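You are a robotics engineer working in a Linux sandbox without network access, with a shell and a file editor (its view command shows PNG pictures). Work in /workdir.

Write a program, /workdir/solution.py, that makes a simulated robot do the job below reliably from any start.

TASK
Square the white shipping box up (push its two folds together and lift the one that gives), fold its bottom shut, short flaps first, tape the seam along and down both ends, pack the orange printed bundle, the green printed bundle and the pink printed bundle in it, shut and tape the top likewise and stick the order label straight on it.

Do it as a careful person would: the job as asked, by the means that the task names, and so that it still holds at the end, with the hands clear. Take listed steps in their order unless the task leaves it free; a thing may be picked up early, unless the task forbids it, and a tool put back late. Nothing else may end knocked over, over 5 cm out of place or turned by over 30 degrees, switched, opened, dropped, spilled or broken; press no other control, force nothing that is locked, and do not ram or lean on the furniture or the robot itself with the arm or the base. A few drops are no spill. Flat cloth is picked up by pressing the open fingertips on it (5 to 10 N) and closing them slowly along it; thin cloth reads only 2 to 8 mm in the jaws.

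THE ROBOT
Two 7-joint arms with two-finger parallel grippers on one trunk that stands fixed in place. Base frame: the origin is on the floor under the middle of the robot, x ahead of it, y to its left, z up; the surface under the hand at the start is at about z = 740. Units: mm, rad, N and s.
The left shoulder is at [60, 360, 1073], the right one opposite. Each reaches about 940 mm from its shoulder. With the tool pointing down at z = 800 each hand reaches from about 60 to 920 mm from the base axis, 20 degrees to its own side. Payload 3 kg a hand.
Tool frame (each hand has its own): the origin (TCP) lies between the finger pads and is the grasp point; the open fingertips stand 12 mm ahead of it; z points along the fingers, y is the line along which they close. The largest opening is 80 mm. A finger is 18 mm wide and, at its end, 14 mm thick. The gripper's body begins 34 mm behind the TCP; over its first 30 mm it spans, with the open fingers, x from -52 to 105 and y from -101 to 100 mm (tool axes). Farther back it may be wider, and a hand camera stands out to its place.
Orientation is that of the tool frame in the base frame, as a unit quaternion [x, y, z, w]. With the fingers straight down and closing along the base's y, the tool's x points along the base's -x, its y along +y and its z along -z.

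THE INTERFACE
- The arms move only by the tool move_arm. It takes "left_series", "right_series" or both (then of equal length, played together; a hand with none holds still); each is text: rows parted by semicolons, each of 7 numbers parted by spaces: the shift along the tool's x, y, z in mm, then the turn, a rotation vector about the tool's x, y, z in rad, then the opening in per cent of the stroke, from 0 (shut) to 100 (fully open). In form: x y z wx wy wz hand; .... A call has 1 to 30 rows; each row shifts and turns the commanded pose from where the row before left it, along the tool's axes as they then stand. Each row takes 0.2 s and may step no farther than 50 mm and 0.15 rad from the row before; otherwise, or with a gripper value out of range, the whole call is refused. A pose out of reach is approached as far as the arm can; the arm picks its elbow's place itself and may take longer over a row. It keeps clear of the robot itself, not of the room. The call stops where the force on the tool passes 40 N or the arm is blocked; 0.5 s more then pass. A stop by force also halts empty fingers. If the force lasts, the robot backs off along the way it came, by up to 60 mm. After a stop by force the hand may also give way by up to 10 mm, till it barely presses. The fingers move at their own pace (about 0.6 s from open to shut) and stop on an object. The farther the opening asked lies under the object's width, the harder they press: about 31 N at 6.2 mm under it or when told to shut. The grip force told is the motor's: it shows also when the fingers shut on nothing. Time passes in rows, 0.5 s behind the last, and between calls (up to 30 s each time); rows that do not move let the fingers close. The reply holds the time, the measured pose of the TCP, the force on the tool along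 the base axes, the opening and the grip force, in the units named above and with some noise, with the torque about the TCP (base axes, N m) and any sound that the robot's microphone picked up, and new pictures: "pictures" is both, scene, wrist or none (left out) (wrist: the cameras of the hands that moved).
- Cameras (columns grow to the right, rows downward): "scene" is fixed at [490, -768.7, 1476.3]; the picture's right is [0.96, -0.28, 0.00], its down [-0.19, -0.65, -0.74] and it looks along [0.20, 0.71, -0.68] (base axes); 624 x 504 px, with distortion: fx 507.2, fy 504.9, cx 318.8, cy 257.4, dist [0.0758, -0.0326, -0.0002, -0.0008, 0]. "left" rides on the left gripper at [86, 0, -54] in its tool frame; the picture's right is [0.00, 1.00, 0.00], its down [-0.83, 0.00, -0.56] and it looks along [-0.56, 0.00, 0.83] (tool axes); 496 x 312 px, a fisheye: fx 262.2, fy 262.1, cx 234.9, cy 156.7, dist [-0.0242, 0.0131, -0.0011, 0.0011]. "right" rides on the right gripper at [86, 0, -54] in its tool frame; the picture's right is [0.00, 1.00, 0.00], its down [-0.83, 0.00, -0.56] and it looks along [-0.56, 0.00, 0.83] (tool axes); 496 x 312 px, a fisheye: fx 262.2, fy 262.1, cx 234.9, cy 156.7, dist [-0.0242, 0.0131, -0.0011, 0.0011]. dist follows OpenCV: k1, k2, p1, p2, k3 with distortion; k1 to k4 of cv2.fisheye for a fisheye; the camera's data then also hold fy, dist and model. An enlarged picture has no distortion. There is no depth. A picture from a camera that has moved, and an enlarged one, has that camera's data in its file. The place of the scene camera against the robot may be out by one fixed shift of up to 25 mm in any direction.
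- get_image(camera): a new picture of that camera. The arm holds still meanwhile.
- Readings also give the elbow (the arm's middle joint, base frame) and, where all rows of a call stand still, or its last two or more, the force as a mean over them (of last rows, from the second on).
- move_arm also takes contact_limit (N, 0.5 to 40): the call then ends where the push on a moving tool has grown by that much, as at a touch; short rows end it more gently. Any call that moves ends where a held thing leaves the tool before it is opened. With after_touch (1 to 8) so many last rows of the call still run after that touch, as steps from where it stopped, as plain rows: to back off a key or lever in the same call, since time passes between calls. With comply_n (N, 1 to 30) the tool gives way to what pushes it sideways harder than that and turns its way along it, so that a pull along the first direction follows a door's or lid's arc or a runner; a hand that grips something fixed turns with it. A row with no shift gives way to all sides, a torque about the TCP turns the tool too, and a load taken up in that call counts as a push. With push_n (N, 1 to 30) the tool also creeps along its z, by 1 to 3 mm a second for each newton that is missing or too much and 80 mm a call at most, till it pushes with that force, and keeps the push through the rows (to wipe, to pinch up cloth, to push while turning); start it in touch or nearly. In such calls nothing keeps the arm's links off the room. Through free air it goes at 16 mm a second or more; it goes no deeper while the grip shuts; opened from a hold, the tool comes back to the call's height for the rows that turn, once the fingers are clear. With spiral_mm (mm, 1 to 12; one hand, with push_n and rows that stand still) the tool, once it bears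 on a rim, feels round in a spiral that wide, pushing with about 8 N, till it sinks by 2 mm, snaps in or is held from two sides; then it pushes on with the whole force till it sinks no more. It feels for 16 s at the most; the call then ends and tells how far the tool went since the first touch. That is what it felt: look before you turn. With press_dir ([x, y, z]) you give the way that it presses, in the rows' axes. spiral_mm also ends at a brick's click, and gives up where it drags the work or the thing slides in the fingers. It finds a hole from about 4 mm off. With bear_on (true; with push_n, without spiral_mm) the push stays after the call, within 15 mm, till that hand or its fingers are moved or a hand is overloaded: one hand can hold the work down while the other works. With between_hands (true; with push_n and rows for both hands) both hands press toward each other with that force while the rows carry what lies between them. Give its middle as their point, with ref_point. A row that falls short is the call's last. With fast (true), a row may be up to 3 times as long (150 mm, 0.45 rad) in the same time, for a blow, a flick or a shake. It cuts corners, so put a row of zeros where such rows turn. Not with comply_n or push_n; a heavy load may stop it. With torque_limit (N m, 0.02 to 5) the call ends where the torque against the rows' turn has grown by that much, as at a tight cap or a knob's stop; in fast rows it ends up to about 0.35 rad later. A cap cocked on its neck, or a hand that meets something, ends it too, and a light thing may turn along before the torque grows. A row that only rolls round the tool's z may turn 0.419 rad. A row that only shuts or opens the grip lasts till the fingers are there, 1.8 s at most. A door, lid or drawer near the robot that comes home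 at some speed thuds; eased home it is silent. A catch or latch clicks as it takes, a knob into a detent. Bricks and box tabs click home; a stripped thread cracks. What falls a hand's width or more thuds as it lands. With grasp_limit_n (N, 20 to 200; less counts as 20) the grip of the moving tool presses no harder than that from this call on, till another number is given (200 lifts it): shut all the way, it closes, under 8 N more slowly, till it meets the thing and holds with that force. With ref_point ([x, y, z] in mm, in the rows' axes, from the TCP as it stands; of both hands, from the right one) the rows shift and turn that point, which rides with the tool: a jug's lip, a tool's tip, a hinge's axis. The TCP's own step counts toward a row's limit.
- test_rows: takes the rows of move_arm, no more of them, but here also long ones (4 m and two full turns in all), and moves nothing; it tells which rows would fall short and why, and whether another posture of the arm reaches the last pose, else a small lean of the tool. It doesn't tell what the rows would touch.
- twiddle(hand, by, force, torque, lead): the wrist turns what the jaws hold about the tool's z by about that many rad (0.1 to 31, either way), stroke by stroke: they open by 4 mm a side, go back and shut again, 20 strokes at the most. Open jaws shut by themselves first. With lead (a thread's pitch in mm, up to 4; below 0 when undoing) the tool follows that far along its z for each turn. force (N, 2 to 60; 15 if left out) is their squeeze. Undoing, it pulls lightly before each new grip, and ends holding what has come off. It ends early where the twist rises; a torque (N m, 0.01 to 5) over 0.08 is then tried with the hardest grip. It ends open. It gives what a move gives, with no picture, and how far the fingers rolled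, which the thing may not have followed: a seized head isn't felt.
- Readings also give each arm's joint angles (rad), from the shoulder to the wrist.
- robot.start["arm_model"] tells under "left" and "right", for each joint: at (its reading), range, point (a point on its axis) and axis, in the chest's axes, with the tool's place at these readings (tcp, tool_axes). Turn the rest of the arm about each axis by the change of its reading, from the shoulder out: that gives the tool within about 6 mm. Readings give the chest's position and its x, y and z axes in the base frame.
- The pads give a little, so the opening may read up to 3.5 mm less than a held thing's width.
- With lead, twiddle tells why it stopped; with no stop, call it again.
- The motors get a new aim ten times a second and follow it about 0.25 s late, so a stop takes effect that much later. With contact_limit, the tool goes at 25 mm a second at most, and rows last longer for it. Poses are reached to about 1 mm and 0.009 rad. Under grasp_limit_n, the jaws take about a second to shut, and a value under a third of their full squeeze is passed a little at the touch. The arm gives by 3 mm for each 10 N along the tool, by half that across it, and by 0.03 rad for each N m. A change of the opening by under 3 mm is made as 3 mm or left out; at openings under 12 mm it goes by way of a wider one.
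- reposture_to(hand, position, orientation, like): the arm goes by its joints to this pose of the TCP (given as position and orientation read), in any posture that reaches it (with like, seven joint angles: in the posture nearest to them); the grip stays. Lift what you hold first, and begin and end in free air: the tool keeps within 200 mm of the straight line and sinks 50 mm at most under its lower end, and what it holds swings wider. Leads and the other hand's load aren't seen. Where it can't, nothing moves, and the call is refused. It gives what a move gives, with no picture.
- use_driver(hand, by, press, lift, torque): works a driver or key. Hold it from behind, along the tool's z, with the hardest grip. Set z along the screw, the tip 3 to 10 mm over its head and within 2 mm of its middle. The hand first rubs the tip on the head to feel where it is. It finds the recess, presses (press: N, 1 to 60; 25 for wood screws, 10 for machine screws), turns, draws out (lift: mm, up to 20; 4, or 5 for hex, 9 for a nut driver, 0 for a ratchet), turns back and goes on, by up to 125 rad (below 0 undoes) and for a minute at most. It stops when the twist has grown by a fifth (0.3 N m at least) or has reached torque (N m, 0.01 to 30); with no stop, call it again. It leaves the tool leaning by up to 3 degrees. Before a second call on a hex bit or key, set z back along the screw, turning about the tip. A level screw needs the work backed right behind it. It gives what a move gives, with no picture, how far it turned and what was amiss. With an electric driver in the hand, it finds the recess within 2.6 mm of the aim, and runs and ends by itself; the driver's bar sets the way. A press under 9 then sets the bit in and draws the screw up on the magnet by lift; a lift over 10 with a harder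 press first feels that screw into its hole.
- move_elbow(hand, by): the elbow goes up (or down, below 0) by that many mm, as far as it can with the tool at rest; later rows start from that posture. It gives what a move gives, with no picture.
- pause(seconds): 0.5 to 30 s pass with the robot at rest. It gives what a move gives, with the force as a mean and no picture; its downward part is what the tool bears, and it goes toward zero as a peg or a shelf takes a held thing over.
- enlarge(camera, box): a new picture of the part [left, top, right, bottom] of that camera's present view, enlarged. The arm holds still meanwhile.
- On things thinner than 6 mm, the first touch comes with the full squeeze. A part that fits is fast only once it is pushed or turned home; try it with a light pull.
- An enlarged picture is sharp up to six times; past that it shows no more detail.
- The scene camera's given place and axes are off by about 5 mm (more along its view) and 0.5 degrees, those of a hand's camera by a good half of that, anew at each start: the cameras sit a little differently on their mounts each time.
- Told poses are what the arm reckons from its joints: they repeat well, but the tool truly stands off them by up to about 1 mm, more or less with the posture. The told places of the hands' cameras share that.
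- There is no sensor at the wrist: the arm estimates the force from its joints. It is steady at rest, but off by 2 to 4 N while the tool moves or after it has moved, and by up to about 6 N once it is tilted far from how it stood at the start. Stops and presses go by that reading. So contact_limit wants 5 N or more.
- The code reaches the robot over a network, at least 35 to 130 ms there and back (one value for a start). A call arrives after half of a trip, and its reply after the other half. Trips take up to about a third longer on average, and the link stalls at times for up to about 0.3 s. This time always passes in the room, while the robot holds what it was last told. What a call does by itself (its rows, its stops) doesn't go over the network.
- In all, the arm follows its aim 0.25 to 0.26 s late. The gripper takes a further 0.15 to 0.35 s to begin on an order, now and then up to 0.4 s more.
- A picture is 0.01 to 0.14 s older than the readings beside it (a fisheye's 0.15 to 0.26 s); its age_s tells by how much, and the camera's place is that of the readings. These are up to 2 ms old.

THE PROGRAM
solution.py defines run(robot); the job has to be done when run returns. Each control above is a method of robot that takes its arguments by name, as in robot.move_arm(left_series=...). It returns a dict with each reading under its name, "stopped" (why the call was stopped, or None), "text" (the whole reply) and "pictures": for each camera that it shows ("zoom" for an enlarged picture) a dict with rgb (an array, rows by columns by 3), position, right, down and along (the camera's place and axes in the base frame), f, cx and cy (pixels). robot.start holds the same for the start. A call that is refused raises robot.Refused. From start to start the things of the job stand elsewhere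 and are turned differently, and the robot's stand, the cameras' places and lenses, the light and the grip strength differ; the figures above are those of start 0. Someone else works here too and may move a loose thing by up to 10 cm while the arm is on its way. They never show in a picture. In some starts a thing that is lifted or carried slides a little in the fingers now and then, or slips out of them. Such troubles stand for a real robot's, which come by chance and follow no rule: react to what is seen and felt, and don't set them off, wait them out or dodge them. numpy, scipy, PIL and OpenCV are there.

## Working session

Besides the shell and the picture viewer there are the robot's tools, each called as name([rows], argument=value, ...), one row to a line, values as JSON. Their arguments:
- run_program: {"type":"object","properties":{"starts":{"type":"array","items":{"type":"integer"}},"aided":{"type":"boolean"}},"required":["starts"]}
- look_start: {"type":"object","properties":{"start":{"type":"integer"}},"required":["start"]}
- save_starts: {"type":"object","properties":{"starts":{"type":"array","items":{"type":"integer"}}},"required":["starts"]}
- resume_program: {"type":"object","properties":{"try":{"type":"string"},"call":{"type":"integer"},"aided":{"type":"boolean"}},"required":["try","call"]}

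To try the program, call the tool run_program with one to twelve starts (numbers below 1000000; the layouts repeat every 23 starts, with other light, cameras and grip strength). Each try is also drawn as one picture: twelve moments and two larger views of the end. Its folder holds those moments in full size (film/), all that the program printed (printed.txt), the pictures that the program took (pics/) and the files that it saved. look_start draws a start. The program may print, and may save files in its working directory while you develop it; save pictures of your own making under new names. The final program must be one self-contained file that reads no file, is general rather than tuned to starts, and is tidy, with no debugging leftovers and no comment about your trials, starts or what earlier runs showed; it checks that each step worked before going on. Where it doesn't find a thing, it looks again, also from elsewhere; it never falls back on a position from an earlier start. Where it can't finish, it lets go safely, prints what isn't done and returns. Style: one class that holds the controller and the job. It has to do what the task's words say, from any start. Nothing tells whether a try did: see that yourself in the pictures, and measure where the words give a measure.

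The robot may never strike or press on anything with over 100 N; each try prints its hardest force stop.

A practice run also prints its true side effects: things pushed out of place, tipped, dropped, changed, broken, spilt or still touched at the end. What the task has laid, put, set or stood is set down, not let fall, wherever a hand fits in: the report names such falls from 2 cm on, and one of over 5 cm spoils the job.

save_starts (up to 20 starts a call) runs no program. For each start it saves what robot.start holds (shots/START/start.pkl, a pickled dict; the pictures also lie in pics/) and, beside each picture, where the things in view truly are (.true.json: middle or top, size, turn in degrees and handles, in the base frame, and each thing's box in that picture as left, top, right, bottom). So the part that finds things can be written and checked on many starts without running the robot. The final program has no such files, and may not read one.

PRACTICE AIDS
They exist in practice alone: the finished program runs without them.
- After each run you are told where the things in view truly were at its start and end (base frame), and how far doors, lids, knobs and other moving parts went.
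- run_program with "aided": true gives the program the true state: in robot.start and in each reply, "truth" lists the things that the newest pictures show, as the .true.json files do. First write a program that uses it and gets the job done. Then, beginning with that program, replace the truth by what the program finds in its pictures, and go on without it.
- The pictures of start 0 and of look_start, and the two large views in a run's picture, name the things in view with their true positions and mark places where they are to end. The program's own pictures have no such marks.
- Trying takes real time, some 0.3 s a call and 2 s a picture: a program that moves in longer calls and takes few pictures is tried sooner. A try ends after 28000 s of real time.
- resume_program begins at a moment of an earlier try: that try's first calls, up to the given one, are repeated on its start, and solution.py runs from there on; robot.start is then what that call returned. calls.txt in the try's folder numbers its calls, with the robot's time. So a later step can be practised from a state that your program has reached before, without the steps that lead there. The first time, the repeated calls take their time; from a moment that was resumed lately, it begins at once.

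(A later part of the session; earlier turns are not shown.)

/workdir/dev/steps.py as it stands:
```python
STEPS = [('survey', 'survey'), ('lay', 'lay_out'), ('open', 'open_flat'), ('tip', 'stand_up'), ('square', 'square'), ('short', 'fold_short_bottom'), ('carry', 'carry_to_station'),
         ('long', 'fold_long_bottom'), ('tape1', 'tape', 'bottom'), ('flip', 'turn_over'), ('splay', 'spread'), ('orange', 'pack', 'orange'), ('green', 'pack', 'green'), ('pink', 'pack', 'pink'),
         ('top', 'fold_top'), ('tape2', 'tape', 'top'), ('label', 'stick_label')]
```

View /workdir/pics/m.png

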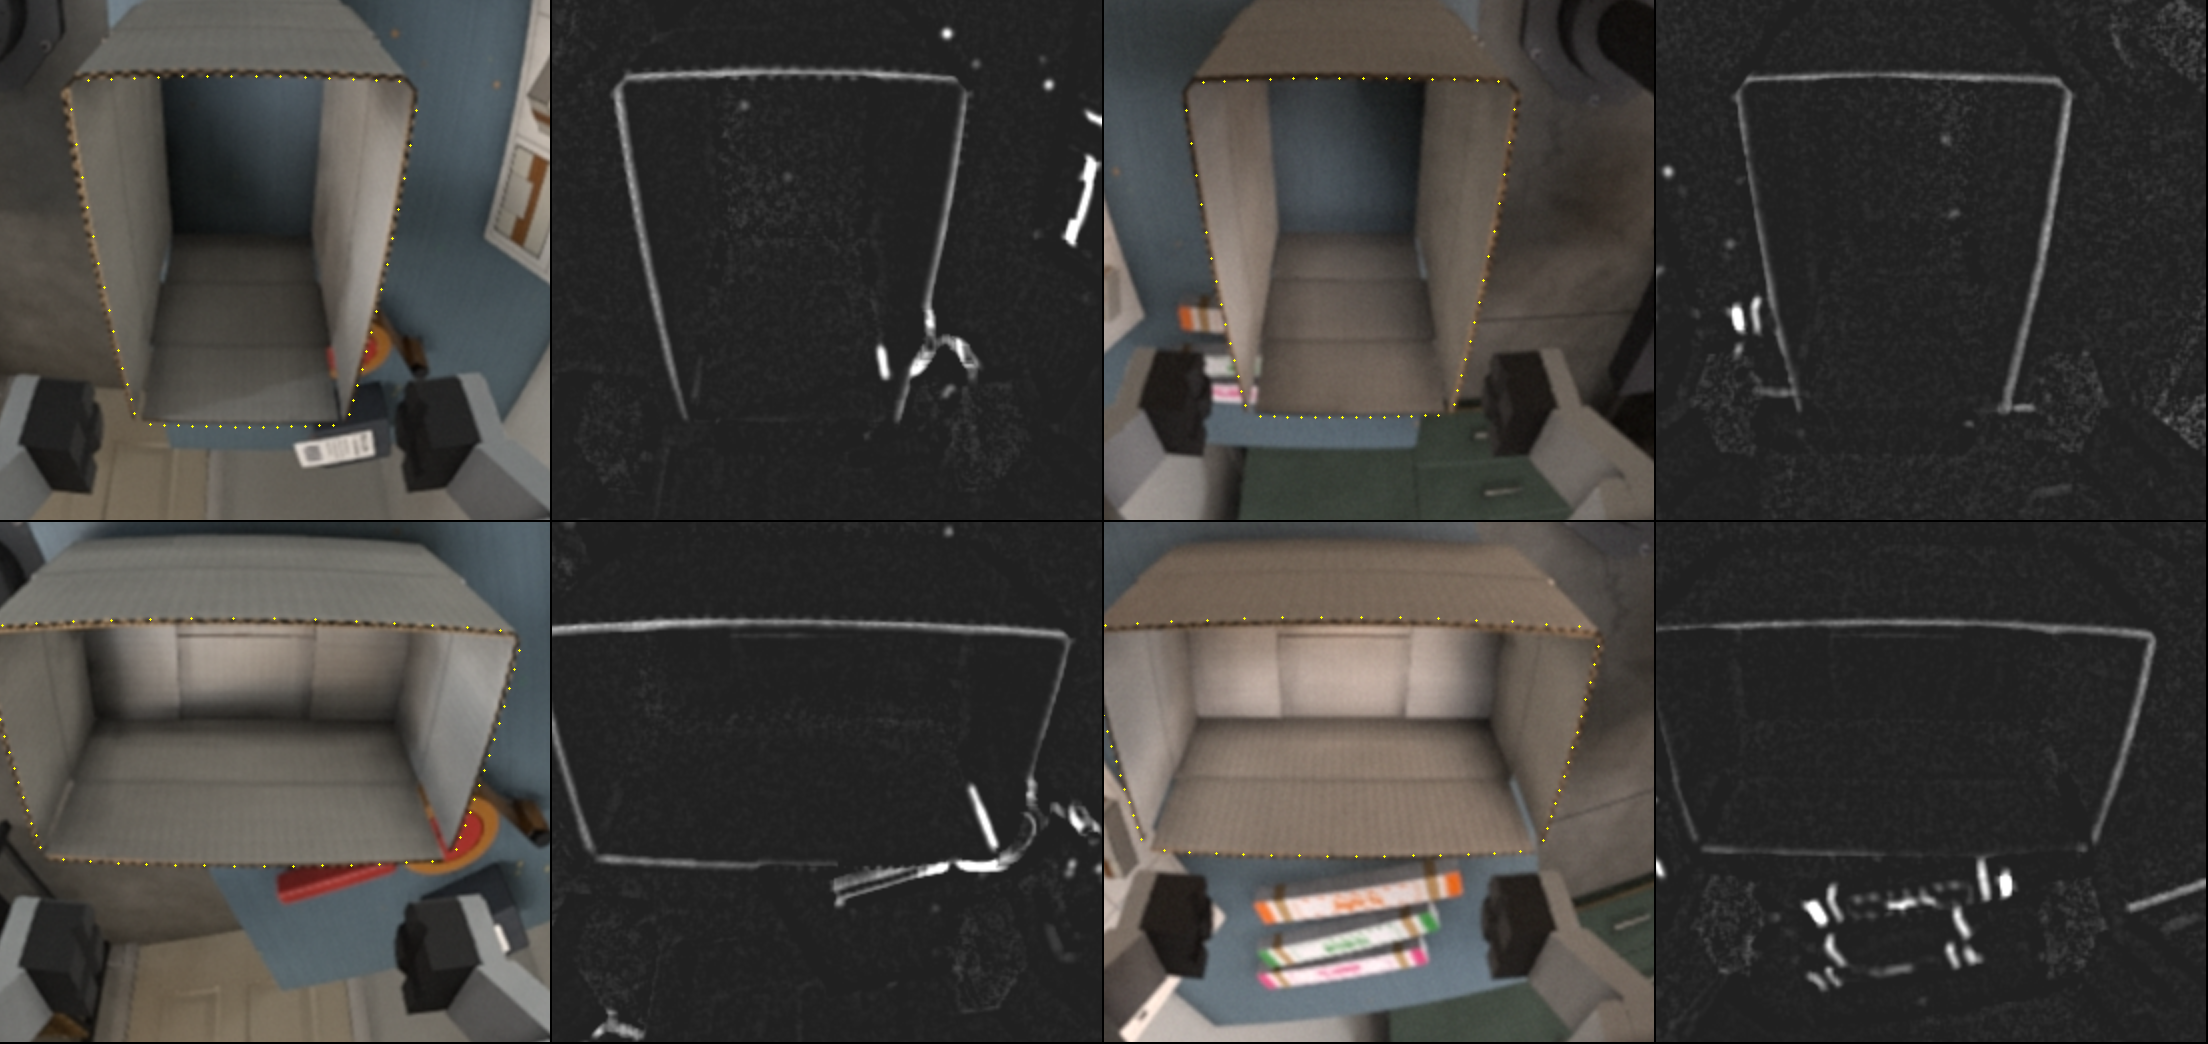

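```bash
cd /workdir; ls src dev; wc -l src/*.py dev/steps.py; cat src/a_head.py src/b_vision.py
```

```text
dev:
base.py
c1.py
e1.py
k1.py
k2.py
k3.py
lay.py
lib.py
mk.py
mont.py
pk.py
steps.py
t1.py
t10.py
t2.py
t3.py
t4.py
t5.py
t6.py
t7.py
t8.py
t9.py

src:
a_head.py
b_vision.py
c_ctrl.py
e_job.py
y_aids.py
y_exp.py
z_dev.py
  113 src/a_head.py
  184 src/b_vision.py
  143 src/c_ctrl.py
  550 src/e_job.py
   63 src/y_aids.py
    0 src/y_exp.py
   72 src/z_dev.py
    3 dev/steps.py
 1128 total
"""Erect, tape, pack, seal and label a shipping box with two arms.

Lengths are in mm and angles in degrees. A spot is (x, y, yaw) on the table; its
axes are u (along the thing) and n (to the left of u). A hand's pose is (place of
the TCP, rotation matrix), and a waypoint is a pose with the opening in per cent.
"""
import cv2
import numpy as np
from scipy.spatial.transform import Rotation

X, Y, Z = np.eye(3)
HANDS = ('left', 'right')
SIDE = {'left': 1, 'right': -1}
TABLE = 740.0
SHOULDER = {'left': np.array([60.0, 360.0, 1073.0]), 'right': np.array([60.0, -360.0, 1073.0])}
WRIST, REACH, APART = 210.0, 790.0, 270.0

# The hand, in its own axes.
TIP, FINGER_HALF, FINGER_THICK = 12.0, 9.0, 14.0

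# The box: lengths between its creases, and outer half sizes.
LONG, WIDE, DEEP, FLAP, CARD = 270.0, 160.0, 91.0, 80.0, 3.4
HALF_LONG, HALF_WIDE = 138.5, 83.4
# Heights of the short and the long flaps' creases, upside down and upright.
CREASES = {'bottom': (909.0, 912.0), 'top': (830.0, 832.5)}

BUNDLE = np.array([245.0, 42.0, 28.0])
COLOURS = ('orange', 'green', 'pink')

# The tape gun as it lies, from the middle of its handle.
GUN_HEIGHT = 769.0
GUN_GRIP = np.array([57.0, 0.0, -2.0])
ROLLER, ROLLER_RADIUS = np.array([235.0, -33.0, 0.0]), 12.0
TAPE_END = 58.0

LABEL = np.array([114.0, 76.0])
LABEL_HEIGHT = 815.0

# Joint angles that the arms keep near to in each kind of work.
POSTURES = {
    'home': {'left': [-0.06, -0.25, -0.06, 2.2, 0.0, 1.2, -0.12],
             'right': [0.06, -0.25, 0.06, 2.2, 0.0, 1.2, 0.12]},
    'tip': {'left': [-0.18, -0.11, 0.09, 2.36, 1.59, 1.22, -0.17],
            'right': [0.17, -0.11, -0.3, 2.35, 1.54, 1.22, -0.17]},
    'turn': {'left': [0.09, 0.6, -0.06, 1.4, 1.25, 1.7, -2.04],
             'right': [0.14, 0.0, -0.3, 2.3, 1.45, 1.3, -2.26]},
}


def unit(vector):
    return np.asarray(vector, float) / np.linalg.norm(vector)


def turn(axis, angle):
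    return Rotation.from_rotvec(unit(axis) * np.radians(angle)).as_matrix()


def cos(angle):
    return np.cos(np.radians(angle))


def sin(angle):
    return np.sin(np.radians(angle))


def frame(z, x):
    """The rotation whose z axis is z and whose x axis is nearest to x."""
    z = unit(z)
    x = unit(x - z * (x @ z))
    return np.column_stack([x, np.cross(z, x), z])


def axes(spot, height=0.0):
    """A spot's middle at some height, and its axes u and n."""
    x, y, yaw = spot[:3]
    return np.array([x, y, height]), turn(Z, yaw) @ X, turn(Z, yaw) @ Y


def downward(camera, lean=0.0, toward=None):
    """Fingers down with the camera on the given side, the wrist leaning toward a side."""
    return turn(np.cross(Z, camera if toward is None else toward), lean) @ frame(-Z, camera)


def resting(point, normal, rotation, opening=0.0):
    """The waypoint at which the fingertips just touch a face around a point."""
    across = FINGER_THICK + 0.4 * opening
    lift = FINGER_HALF * abs(rotation[:, 0] @ normal) + across * abs(rotation[:, 1] @ normal)
    return point + lift * normal - TIP * rotation[:, 2], rotation, opening


def shifted(waypoint, shift):
    return (waypoint[0] + shift, *waypoint[1:])


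def raised(waypoint, height):
    return shifted(waypoint, max(0.0, height - waypoint[0][2]) * Z)


def bearing(vector):
    return np.degrees(np.arctan2(vector[1], vector[0]))


def stretch(hand, waypoint):
    """How far the wrist is from the shoulder."""
    return np.linalg.norm(waypoint[0] - WRIST * waypoint[1][:, 2] - SHOULDER[hand])


def last_joint(hand, waypoint):
    """About where the last joint stands with the fingers down; it runs from -209 to 119."""
    angle = bearing(-waypoint[1][:, 0]) - bearing(waypoint[0] - SHOULDER[hand])
    return (SIDE[hand] * angle + 225.0) % 360.0 - 225.0


# ---------------------------------------------------------------- finding things
# A model is a list of features (tone, points, inward) in a thing's own axes. With
# inward given, the tone steps up across the points; with None, it is high at them.

def project(picture, points):
    """The columns and rows at which a hand's fisheye sees points."""
    view = np.array([picture['right'], picture['down'], picture['along']], np.float32)
    x, y, z = np.moveaxis((points - picture['position']).astype(np.float32) @ view.T, -1, 0)
    radius = np.hypot(x, y) + np.float32(1e-6)
    angle = np.arctan2(radius, z)
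    scale = angle * np.polyval(np.float32([*picture['dist'][3::-1], 1.0]), angle * angle) / radius
    return picture['f'] * x * scale + picture['cx'], picture['fy'] * y * scale + picture['cy']


def tones(rgb):
    """Maps of a picture's brightness and colours, scaled so that 1 is a clear difference."""
    red, green, blue = np.log(cv2.GaussianBlur(rgb.astype(np.float32), (0, 0), 0.6) + 8.0).transpose(2, 0, 1)
    hues = {'orange': np.minimum(red - green, green - blue), 'pink': np.minimum(red, blue) - green,
            'green': green - np.maximum(red, blue), 'red': red - green - np.abs(green - blue)}
    return {'light': red / 0.25, 'blue': (blue - red) / 0.2,
            'rim': cv2.morphologyEx(red - blue, cv2.MORPH_TOPHAT, np.ones((7, 7))) / 0.25 - 0.25,
            **{hue: np.maximum(level - 0.1, 0.0) / 0.2 for hue, level in hues.items()}}


def sample(picture, tone, points, spread=0):
    """A tone at points (rows, columns, 3), its peaks widened by spread pixels; NaN out of view."""
    maps = picture['tones']
    if spread and (tone, spread) not in maps:
        maps[tone, spread] = cv2.GaussianBlur(cv2.dilate(maps[tone], np.ones((2 * spread - 1,) * 2)), (0, 0), spread / 2)
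    columns, rows = project(picture, points)
    return cv2.remap(maps[tone, spread] if spread else maps[tone], columns.astype(np.float32), rows.astype(np.float32),
                     cv2.INTER_LINEAR, borderMode=cv2.BORDER_CONSTANT, borderValue=np.nan)


def match(pictures, model, poses, width):
    """How well a model fits, from 0 to 1, at each pose (x, y, yaw, rise), to within width."""
    def placed(points):
        cosine, sine = cos(poses[:, 2:3]), sin(poses[:, 2:3])
        return np.stack([poses[:, :1] + cosine * points[:, 0] - sine * points[:, 1],
                         poses[:, 1:2] + sine * points[:, 0] + cosine * points[:, 1], poses[:, 3:4] + points[:, 2]], -1)

    total = seen = 0.0
    for tone, points, inward in model:
        spots = [placed(points)] if inward is None else [placed(points + side * width * inward) for side in (1, -1)]
        for picture in pictures:
            if inward is None:
                level = sample(picture, tone, spots[0], max(1, round(width)))
            else:
                level = sample(picture, tone, spots[0]) - sample(picture, tone, spots[1])
            total, seen = total + np.nansum(np.tanh(level), 1), seen + np.isfinite(level).sum(1)
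    return total / np.maximum(seen, sum(len(points) for _, points, _ in model))


def fit(pictures, build, guess, spans, step=8.0):
    """Search the poses (x, y, yaw, rise, shape) within spans of a guess; return the best and its match."""
    size = max(np.hypot(*points[:, :2].T).max() for _, points, _ in build(guess[4]))
    scale = np.array([1.0, 1.0, 70.0 / size, 1.0, 0.5])

    def grid(centre, counts, pace):
        lines = [value + pace * unit_step * np.arange(-count, count + 1)
                 for value, count, unit_step in zip(centre, counts, scale)]
        return np.stack(np.meshgrid(*lines), -1).reshape(-1, 5)

    def scores(poses, width):
        result = np.zeros(len(poses))
        for shape in np.unique(poses[:, 4]):
            same = np.flatnonzero(poses[:, 4] == shape)
            for part in np.array_split(same, len(same) // 2000 + 1):
                result[part] = match(pictures, build(shape), poses[part].astype(np.float32), width)
        return result

    poses = grid(guess, np.round(np.array(spans) / scale / step).astype(int), step)
    rough, found = scores(poses, 0.9 * step), []
    for _ in range(4):
        pose = poses[np.argmax(rough)]
        rough[np.abs((poses - pose) / scale).max(1) < 2.1 * step] = -1.0
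        for pace, width in (step / 2, 0.7 * step), (step / 4, 0.4 * step), (step / 8, step / 4), (step / 20, step / 4):
            for _ in range(6):
                near = grid(pose, np.sign(spans).astype(int), pace)
                before, pose = pose, near[np.argmax(scores(near, width))]
                if np.allclose(before, pose):
                    break
        found.append((pose, scores(pose[None], 0.4 * step)[0]))
    return max(found, key=lambda each: each[1])


def edge(tone, start, end, inward=None, count=10):
    return tone, np.linspace(start, end, 2 * count + 1)[1::2], None if inward is None else unit(inward)


def sides(tone, half_long, half_wide, height, count, middle=(0.0, 0.0)):
    """The two edges along x of a level rectangle."""
    return [edge(tone, *([middle[0] + end * half_long, middle[1] + side * half_wide, height] for end in (-1, 1)), -side * Y, count)
            for side in (-1, 1)]


def ends(tone, half_long, half_wide, height, count, middle=(0.0, 0.0)):
    """The two edges along y of a level rectangle."""
    return [edge(tone, *([middle[0] + end * half_long, middle[1] + side * half_wide, height] for side in (-1, 1)), -end * X, count)
            for end in (-1, 1)]


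def outline(tone, half_long, half_wide, height, count, middle=(0.0, 0.0)):
    return (sides(tone, half_long, half_wide, height, count, middle)
            + ends(tone, half_long, half_wide, height, count, middle))


def pads_model(opening):
    """The dark pads against the grey fingers, for a hand that points down with its camera behind."""
    features = []
    for side in -1, 1:
        tip, heel, far = np.array([[-8.0, 9.3, -11.5], [-8.0, 9.3, 4.0], [10.0, 9.3, 4.0]]) * [1, side, 1] + side * opening / 2 * Y
        features += [edge('light', tip, heel, side * Y, 6), edge('light', heel, far, side * Y + Z, 6),
                     edge('light', tip, tip - 7.0 * side * Y, -Z, 4)]
    return features


def flat_model(_):
    return outline('light', (LONG + WIDE) / 2, FLAP + DEEP / 2, TABLE + 10.0, 14)


def sleeve_model(corner):
    """The top wall of the sleeve as it lies."""
    return outline('light', LONG / 2, FLAP + DEEP / 2, TABLE + CARD + WIDE * sin(corner), 12, (WIDE / 2 * cos(corner), 0.0))


def rims(height, corner, short):
    """The brown cut edges of flaps that stand upright."""
    across = (WIDE + CARD) / 2 * np.array([cos(corner), sin(corner), 0.0])
    pairs = [(side * across, 131.0 * X) for side in (-1, 1)] + [(end * 136.0 * X, 0.94 * across) for end in (-1, 1) if short]
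    return [edge('rim', height * Z + middle - half, height * Z + middle + half, count=14) for middle, half in pairs]


def upturned_model(corner):
    return rims(CREASES['bottom'][1] + FLAP, corner, True)


def half_shut_model(_):
    """Upside down, with the short flaps folded in."""
    flaps = [ends('light', FLAP / 2, 50.0, CREASES['bottom'][0], 7, (end * (LONG - FLAP) / 2, 0.0)) for end in (-1, 1)]
    return rims(CREASES['bottom'][1] + FLAP, 90.0, False) + flaps[0] + flaps[1]


def upright_model(_):
    return rims(CREASES['top'][1] + FLAP, 90.0, True)


def spread_model(angle):
    """Upright, with the long flaps bent out by an angle."""
    features = []
    for side in -1, 1:
        out, crease = sin(angle) * side * Y + cos(angle) * Z, side * (WIDE + CARD) / 2 * Y + CREASES['top'][1] * Z
        for start in crease, crease + FLAP * out:
            features.append(edge('light', start - 125.0 * X, start + 125.0 * X, out if start is crease else -out))
        features += [edge('light', crease + 133.0 * end * X, crease + 133.0 * end * X + FLAP * out, -end * X, 7) for end in (-1, 1)]
    return features


def shut_model(height):
    """The white top on either side of the tape."""
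    return (sides('light', 130.0, HALF_WIDE - 1.0, height, 12)
            + ends('light', 136.0, 22.0, height, 6, (0.0, -56.0)) + ends('light', 136.0, 22.0, height, 6, (0.0, 56.0)))


def bundle_model(colour, height, bare=True):
    """The coloured end caps, and the long sides where they show against the table."""
    caps = [outline(colour, 8.6, BUNDLE[1] / 2, height, 3, (end * 114.0, 0.0)) for end in (-1, 1)]
    return caps[0] + caps[1] + (sides('light', 100.0, BUNDLE[1] / 2, height, 6) if bare else [])


def gun_model(_):
    """The red handle and the red hub of the roll."""
    around = np.array([turn(Z, angle) @ X for angle in range(0, 360, 18)])
    return sides('red', 55.0, 11.5, 774.0, 10, (5.0, 0.0)) + [('red', [131.0, 26.0, 793.0] + 35.5 * around, -around)]


def label_model(_):
    return outline('light', LABEL[0] / 2, LABEL[1] / 2, LABEL_HEIGHT, 8)


def table_model(_):
    return [edge('blue', [0.0, -600.0, TABLE], [0.0, 600.0, TABLE], X, 80)]
```

```bash
cd /workdir; cat src/c_ctrl.py; cat dev/mk.py dev/steps.py src/z_dev.py src/y_aids.py
```

```text
class Packer:
    """Drives the robot through the job. A step that cannot be done raises RuntimeError."""

    def __init__(self, robot):
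        self.robot = robot
        self.reading = dict(robot.start)
        self.aim = {hand: self.pose(hand) for hand in HANDS}
        self.opening = {hand: 100.0 for hand in HANDS}
        self.heard = ''
        self.things = {}
        self.table_edge = None
        self.box = None
        self.station = None
        self.held = None

    # ------------------------------------------------------------ controller

    def pose(self, hand):
        return (np.array(self.reading[hand + '_position'], float),
                Rotation.from_quat(self.reading[hand + '_orientation']).as_matrix())

    def force(self, hand):
        return np.array(self.reading[hand + '_contact_force'], float)

    def width(self, hand):
        return self.reading[hand + '_width']

    def note(self, reply):
        self.reading.update(reply)
        self.heard += str(reply.get('heard') or '')
        return reply

    def move(self, left=None, right=None, step=45.0, swing=8.0, settle=0, may_stop=False, **options):
        """Play waypoints with one hand or both in step; tell whether they got to the end.

        A waypoint may be short or hold None for what stays as it is. No row goes
        farther than step or turns more than swing; settle rows stand still at the end.
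        """
        ways = {hand: way if isinstance(way, list) else [way]
                for hand, way in zip(HANDS, (left, right)) if way is not None}
        tracks = {hand: [(*self.aim[hand], self.opening[hand])] for hand in ways}
        for index in range(max(map(len, ways.values()))):
            legs, count = {}, 1
            for hand, way in ways.items():
                start, given = tracks[hand][-1], (*way[min(index, len(way) - 1)], None, None)
                place, rotation, opening = (old if new is None else new for old, new in zip(start, given))
                shift = np.asarray(place, float) - start[0]
                spin = Rotation.from_matrix(start[1].T @ rotation).as_rotvec()
                legs[hand] = start, shift, spin, opening
                rows = max(np.linalg.norm(shift) / step, np.degrees(np.linalg.norm(spin)) / swing)
                count = max(count, int(np.ceil(rows)))
            for hand, (start, shift, spin, opening) in legs.items():
                tracks[hand] += [(start[0] + shift * part,
                                  start[1] @ Rotation.from_rotvec(spin * part).as_matrix(), opening)
                                 for part in np.arange(1, count + 1) / count]
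        for track in tracks.values():
            track += [track[-1]] * settle
        total = len(track)
        for first in range(0, total - 1, 30):
            parts = {hand: track[first:first + 31] for hand, track in tracks.items()}
            series = {hand + '_series': self.rows(part) for hand, part in parts.items()}
            reply = self.note(self.robot.move_arm(**series, **options))
            for hand, part in parts.items():
                self.aim[hand], self.opening[hand] = part[-1][:2], part[-1][2]
            why = reply['stopped'] or ('a pose is out of reach' if 'out of reach' in reply['text'] else None)
            if why:
                self.aim.update({hand: self.pose(hand) for hand in (HANDS if reply['stopped'] else ways)})
                if not may_stop:
                    raise RuntimeError(why)
                return False
        return True

    @staticmethod
    def rows(track):
        return '; '.join(
            '%.3f %.3f %.3f %.6f %.6f %.6f %.1f' % (
                *(before.T @ (place - origin)), *Rotation.from_matrix(before.T @ rotation).as_rotvec(), opening)
            for (origin, before, _), (place, rotation, opening) in zip(track, track[1:]))

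    def both(self, waypoint, stages, **options):
        """Move both hands through waypoint(hand, *stage) for each stage."""
        return self.move(*([waypoint(hand, *stage) for stage in stages] for hand in HANDS), **options)

    def grip(self, opening, *hands):
        self.move(**{hand: (None, None, opening) for hand in hands}, settle=4, may_stop=True)

    def rise(self, height, *hands, **options):
        """Take hands straight up to at least this height."""
        self.move(**{hand: raised(self.aim[hand], height) for hand in hands or HANDS}, **options)

    def travel(self, height, left=None, right=None, **options):
        """Bring hands over their waypoints at this height or more; they swivel well apart, each the way it can."""
        goals = {hand: raised(goal, height) for hand, goal in zip(HANDS, (left, right)) if goal is not None}
        starts = {hand: raised(self.aim[hand], height) if hand in goals else self.aim[hand] for hand in HANDS}
        joints = {hand: (last_joint(hand, starts[hand]), last_joint(hand, goal)) for hand, goal in goals.items()}
        ways = {hand: [starts[hand]] for hand in goals}
        if max(abs(first - last) for first, last in joints.values()) > 25.0:
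            for part in 0.0, 0.5, 1.0:
                places = {hand: start[0] + part * (goals.get(hand, start)[0] - start[0]) for hand, start in starts.items()}
                gap = places['left'] - places['right']
                lack = max(0.0, np.sqrt(max(0.0, APART ** 2 - gap[0] ** 2)) - gap[1]) / len(goals)
                for hand, goal in goals.items():
                    heading = bearing(places[hand] - SHOULDER[hand]) + SIDE[hand] * np.mean(joints[hand])
                    rotation = {0.0: starts[hand][1], 0.5: downward(turn(Z, heading) @ -X), 1.0: goal[1]}[part]
                    ways[hand].append((places[hand] + SIDE[hand] * lack * Y, rotation))
        self.move(**{hand: way + [goals[hand]] for hand, way in ways.items()}, **options)
        self.true_up(*goals)

    def true_up(self, *hands):
        """In free air, take out what the reckoned aim has drifted from the pose that the arm tells."""
        for hand in hands:
            (place, rotation), (aimed_place, aimed) = self.pose(hand), self.aim[hand]
            error = Rotation.from_matrix(aimed.T @ rotation).as_rotvec()
            if np.linalg.norm(place - aimed_place) > 1.5 or np.linalg.norm(error) > 0.012:
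                self.aim[hand] = place, aimed @ Rotation.from_rotvec(0.6 * error).as_matrix()

    def wait(self, seconds):
        self.note(self.robot.pause(seconds=seconds))

    def repose(self, hand, waypoint, posture):
        self.note(self.robot.reposture_to(
            hand=hand, position=waypoint[0].tolist(),
            orientation=Rotation.from_matrix(waypoint[1]).as_quat().tolist(), like=POSTURES[posture][hand]))
        self.aim[hand] = self.pose(hand)

    def go_home(self, *hands):
        hands = hands or HANDS
        self.rise(1100.0, *hands, may_stop=True)
        for hand in hands:
            self.repose(hand, (np.array([520.0, 300.0 * SIDE[hand], 1130.0]), downward(-X)), 'home')

    def hover(self, centre, side, apart, height):
        """Hold both hands above a thing, their cameras looking in from two sides."""
        self.travel(height, *((centre + SIDE[hand] * apart * side, downward(SIDE[hand] * side)) for hand in HANDS),
                    settle=1)

    def peer(self, hand, centre, height, **options):
        """Hold one hand where its camera has a thing on the table in full view."""
        outward = unit((centre - SHOULDER[hand]) * [1, 1, 0])
        view = raised((centre - 50.0 * X, downward(-X)), height)
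        view = shifted(view, -1.1 * max(0.0, stretch(hand, view) - REACH) * outward)
        self.travel(height, **{hand: view}, settle=1, **options)

import sys, glob, pickle
# usage: mk.py [stop=..] [resume=try:step] [trace=0/1] [aids=0/1]
o = dict(a.split('=') for a in sys.argv[1:])
src = ''.join(open(f).read() for f in sorted(glob.glob('/workdir/src/[a-x]_*.py')))
res = tuple(o['resume'].split(':')) if 'resume' in o else None
dev = open('/workdir/src/z_dev.py').read().replace('#AIDS', open('/workdir/src/y_aids.py').read() + open('/workdir/src/y_exp.py').read())
src += '\nRESUME = %r\nSTOP = %r\nTRACE = %s\n' % (res, o.get('stop'), o.get('trace', '1')) + open('/workdir/dev/steps.py').read() + dev
open('/workdir/solution.py', 'w').write(src); compile(src, 'solution.py', 'exec')
if res: print('resume', res[0], 'call', pickle.load(open('/workdir/runs/%s/at_%s.pkl' % res, 'rb'))[0])
STEPS = [('survey', 'survey'), ('lay', 'lay_out'), ('open', 'open_flat'), ('tip', 'stand_up'), ('square', 'square'), ('short', 'fold_short_bottom'), ('carry', 'carry_to_station'),
         ('long', 'fold_long_bottom'), ('tape1', 'tape', 'bottom'), ('flip', 'turn_over'), ('splay', 'spread'), ('orange', 'pack', 'orange'), ('green', 'pack', 'green'), ('pink', 'pack', 'pink'),
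         ('top', 'fold_top'), ('tape2', 'tape', 'top'), ('label', 'stick_label')]

import pickle, os
VERBOSE = 0
np.set_printoptions(precision=1, suppress=True, linewidth=200)
class Proxy:
    def __init__(s, robot, n): s.r, s.n, s.Refused, s.start = robot, n, robot.Refused, robot.start
    def __getattr__(s, name):
        f = getattr(s.r, name)
        def g(**k):
            s.n += 1
            return f(**k)
        return g
def brief(truth):
    o = []
    for t in truth:
        n = t['name']
        if n == 'white shipping box': o.insert(0, 'BOX%s y%.0f t%.0f' % ([int(v) for v in t['centre']], t['yaw'], t['tilt']))
        elif 'now' in t: o.append(''.join(w[0] for w in n.split()[3:]).replace('bw', 'Bw') + '=%.0f' % t['now'])
    return ' '.join(sorted(o))
class Dev(Packer):
    k = 0; T = {}; margin = {}
    def note(s, reply):
        r = super().note(reply)
        if 'truth' in reply: s.T = {**s.T, **{t['name']: t for t in reply['truth']}}; s.seen = reply['truth']
        lo, hi = np.array([-2.86,-1.73,-2.86,0.1,-2.86,-0.58,-3.65]), np.array([2.86,1.73,2.86,3.04,2.86,3.12,2.08])
        for h in HANDS:
            if h + '_joint angles' in reply:
                q = np.array(reply[h + '_joint angles']); m = np.minimum(q - lo, hi - q)
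                if m.min() < s.margin.get(h, (9,))[0]: s.margin[h] = (round(float(m.min()), 2), 'j%d' % (m.argmin() + 1), s.robot.n)
        if reply.get('stopped') and 'changed' not in reply['stopped'] or 'out of reach' in reply['text']: print('  !! call', s.robot.n, reply.get('stopped'), [t[:200] for t in reply['text'].split('\n') if 'out of reach' in t])
        if 'thud' in str(reply.get('heard')): print('  !! thud at', s.robot.n)
        return r
    def move(s, *a, **k):
        ok = super().move(*a, **k)
        for h in HANDS:
            d = s.pose(h)[0] - s.aim[h][0]; e = np.degrees(Rotation.from_matrix(s.pose(h)[1].T @ s.aim[h][1]).magnitude())
            if np.linalg.norm(d) > 4 + 0.8 * np.linalg.norm(s.force(h)) or e > 4: print('  ?? call', s.robot.n, h, d, '%.1f deg' % e, s.force(h), repr(s.reading['text'][:VERBOSE]))
        return ok
    def show(s, tag):
        o = [tag, '#%d' % s.robot.n, 't=%.0f' % s.reading['time']]
        for h in HANDS: o.append('%s%s f%s w%.0f' % (h[0].upper(), np.round(s.pose(h)[0]).astype(int), s.force(h), s.width(h)))
        print(' '.join(' '.join(o).split()))
    def trace(s, tag, pic=None):
        s.show(tag)
        if TRACE if pic is None else pic:
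            rep = s.note(s.robot.get_image(camera='scene')); s.k += 1
            cv2.imwrite('s%02d_%s.png' % (s.k, tag), rep['pictures']['scene']['rgb'][:, :, ::-1])
            if 'truth' in rep: print('     ', brief(rep['truth']))
    def save(s, tag, hands=HANDS, **extra):
        s.T = {}
        s.P = P = {h: s.note(s.robot.get_image(camera=h))['pictures'][h] for h in hands}
        s.k += 1
        pickle.dump(dict(pictures=P, truth=s.T, reading={k: v for k, v in s.reading.items() if k not in ('pictures', 'arm_model')}, box=s.box, **extra), open('v%02d_%s.pkl' % (s.k, tag), 'wb'))
#AIDS
def run(robot):
    first, n = 0, 0
    if RESUME:
        n, d = pickle.load(open('/workdir/runs/%s/at_%s.pkl' % RESUME, 'rb')); first = [a for a, *_ in STEPS].index(RESUME[1])
    p = Dev(Proxy(robot, n))
    if RESUME:
        p.__dict__.update(d); p.reading.update(robot.start)
        for h in HANDS:
            if np.linalg.norm(p.pose(h)[0] - p.aim[h][0]) > 3 + 0.45 * np.linalg.norm(p.force(h)): print('resync', h); p.aim[h] = p.pose(h)
    for name, fn, *args in STEPS[first:]:
        pickle.dump((p.robot.n, {k: v for k, v in p.__dict__.items() if k not in ('robot', 'P')}), open('at_%s.pkl' % name, 'wb'))
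        print('==', name, 'call', p.robot.n, p.margin); p.margin = {}
        if name == STOP: return
        try: getattr(p, fn)(*args)
        except (RuntimeError, robot.Refused) as e:
            import traceback
            print('FAILED', e, [(f.name, f.lineno) for f in traceback.extract_tb(e.__traceback__)][1:]); p.trace('failed', True); print([p.reading[h + '_joint angles'] for h in HANDS]); return
    print('== end', p.robot.n, p.margin)
    def fresh(s, *names):
        for cam in ('left', 'right', 'scene'):
            if all(n in s.T for n in names): break
            s.note(s.robot.get_image(camera=cam))
        return [s.T.get(n) for n in names]
    def corner(s):
        for n, k in (('left wall', 1), ('right wall', 1), ('back wall', -1)):
            t = s.T.get('white shipping box ' + n)
            if t: return t['now'] if k > 0 else 180 - t['now']
    def survey(s):
        s.go_home(); s.save('survey'); s.note(s.robot.get_image(camera='scene'))
        for c in COLOURS: t = s.T[c + ' printed bundle']; s.things[c] = np.array([*t['centre'][:2], t['yaw']])
        t = s.T['red tape gun']; s.things['gun'] = np.array([*t['handles'][0][:2], t['yaw']])
        t = s.T['order label']; s.things['label'] = np.array([*t['centre'][:2], t['yaw'] + 90])
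        s.box = s.true_flat(); s.table_edge = table_edge([add_tones(p) for p in s.P.values()])[0] + 12
        s.station = np.array([s.table_edge + 115, (s.things['gun'][1] + 243 + min(s.things[c][1] for c in COLOURS if s.things[c][1] > s.box[1] + 100) - 272) / 2, -20.]); print('   station', s.station)
    def true_flat(s):
        t, = s.fresh('white shipping box inside'); c, u, n = axes([*t['top'][:2], t['yaw']]); return np.array([*(c + 80 * u + 40 * n)[:2], t['yaw']])
    def look_at_flat(s):
        c, u, n = axes(s.box); s.hover(c, -u, 150., 1030.); s.save('flat'); s.box = s.true_flat(); print('   flat', s.box)
    def look_at_sleeve(s):
        c, u, n = axes(s.box); s.hover(c, -u, 180., 1100.); s.save('sleeve')
        t, = s.fresh('white shipping box inside'); c, u, n = axes([*t['top'][:2], t['yaw']]); k = s.corner()
        s.box = np.array([*(c + 80 * cos(k) * u + 40 * n)[:2], t['yaw'], k]); print('   sleeve', s.box)
    def look_at_upturned(s):
        c, u, n = axes(s.box); s.hover(c, -u if s.box[2] < -55 else n, 130. if s.box[2] < -55 else 85., 1170.); s.save('upturned')
        t, = s.fresh('white shipping box inside'); c, u, n = axes([*t['top'][:2], t['yaw']]); k = s.corner()
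        s.box = np.array([*(c + 80 * cos(k) * u + 80 * (sin(k) - 1) * n)[:2], t['yaw'], k]); print('   upturned', s.box, brief(s.T.values()))
    def true_box(s):
        t, = s.fresh('white shipping box'); c, u, n = axes([*t['centre'][:2], t['yaw']])
        yaw = (t['yaw'] + 20 + 90) % 180 - 90 - 20; c, u, n = axes([*t['centre'][:2], yaw])
        return np.array([*(c + 81.7 * n * np.sign((axes(s.box)[0] - c) @ n))[:2], yaw, 90.])
    def look_at_shut(s, end):
        c, u, n = axes(s.box); s.hover(c, n, 85., 1100. if end == 'bottom' else 1020.); s.save('shut_' + end); s.box = s.true_box(); print('   shut', s.box, brief(s.T.values()))
    def look_at_upright(s):
        c, u, n = axes(s.box); s.hover(c, n, 85., 1090.); s.save('upright'); s.box = s.true_box(); print('   upright', s.box, brief(s.T.values()))
    def look_at_gun(s):
        s.peer('right', axes(s.things['gun'])[0] + 50 * X, 1030.); s.save('gun', ['right'])
        t, = s.fresh('red tape gun'); s.things['gun'] = np.array([*t['handles'][0][:2], t['yaw']]); print('   gun', s.things['gun'])
    def gun_in_hand(s):
        t = s.T.get('red tape gun')
        if t:
            p, R = s.pose('right'); Q = s.held[1].T @ R.T; print('   gun in hand', Q @ (np.array(t['handles'][0]) - p) + GUN_GRIP, Q @ (np.array(t['centre']) - p) + GUN_GRIP)
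    def look_at_held_gun(s, end):
        s.move(right=s.with_gun(end, 150, 45), step=15., swing=5., settle=1); s.save('heldgun', ['left']); s.gun_in_hand()
    def look_at_bundle(s, colour):
        c = axes(s.things[colour])[0]; hand = 'left' if c[1] > 0 else 'right'
        s.peer(hand, c, 1000.); s.save('bundle_' + colour, [hand])
        t, = s.fresh(colour + ' printed bundle'); s.things[colour] = np.array([*t['centre'][:2], t['yaw']]); print('   ', colour, s.things[colour])
    def look_at_held_bundle(s, hand, colour):
        s.save('held_' + colour, held=s.held); p, R = s.pose(hand)
        t, = s.fresh(colour + ' printed bundle'); print('   in hand', R.T @ (np.array(t['centre']) - p), s.held[0], t['tilt'])
        s.box = s.true_box()
    def look_at_feeder(s):
        s.peer('right', axes(s.things['label'])[0], 1020.); s.save('feeder', ['right'])
        t, = s.fresh('order label'); s.things['label'] = np.array([*t['centre'][:2], t['yaw'] + 90]); print('   label', s.things['label'])
    def look_at_held_label(s):
        s.save('heldlabel'); print('    ', s.T.get('order label'))
    def look_at_label(s):
        s.look_at_shut('top'); print('    ', s.T.get('order label'))
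    def look_into_box(s, hand):
        s.save('inbox'); c, u, n = axes(s.box)
        print('    ', [(t['name'][:5], round((t['centre'] - c) @ u), round((t['centre'] - c) @ n), t['centre'][2], t['yaw'], t['tilt']) for t in s.T.values() if 'bundle' in t['name']], brief(s.T.values()))
```

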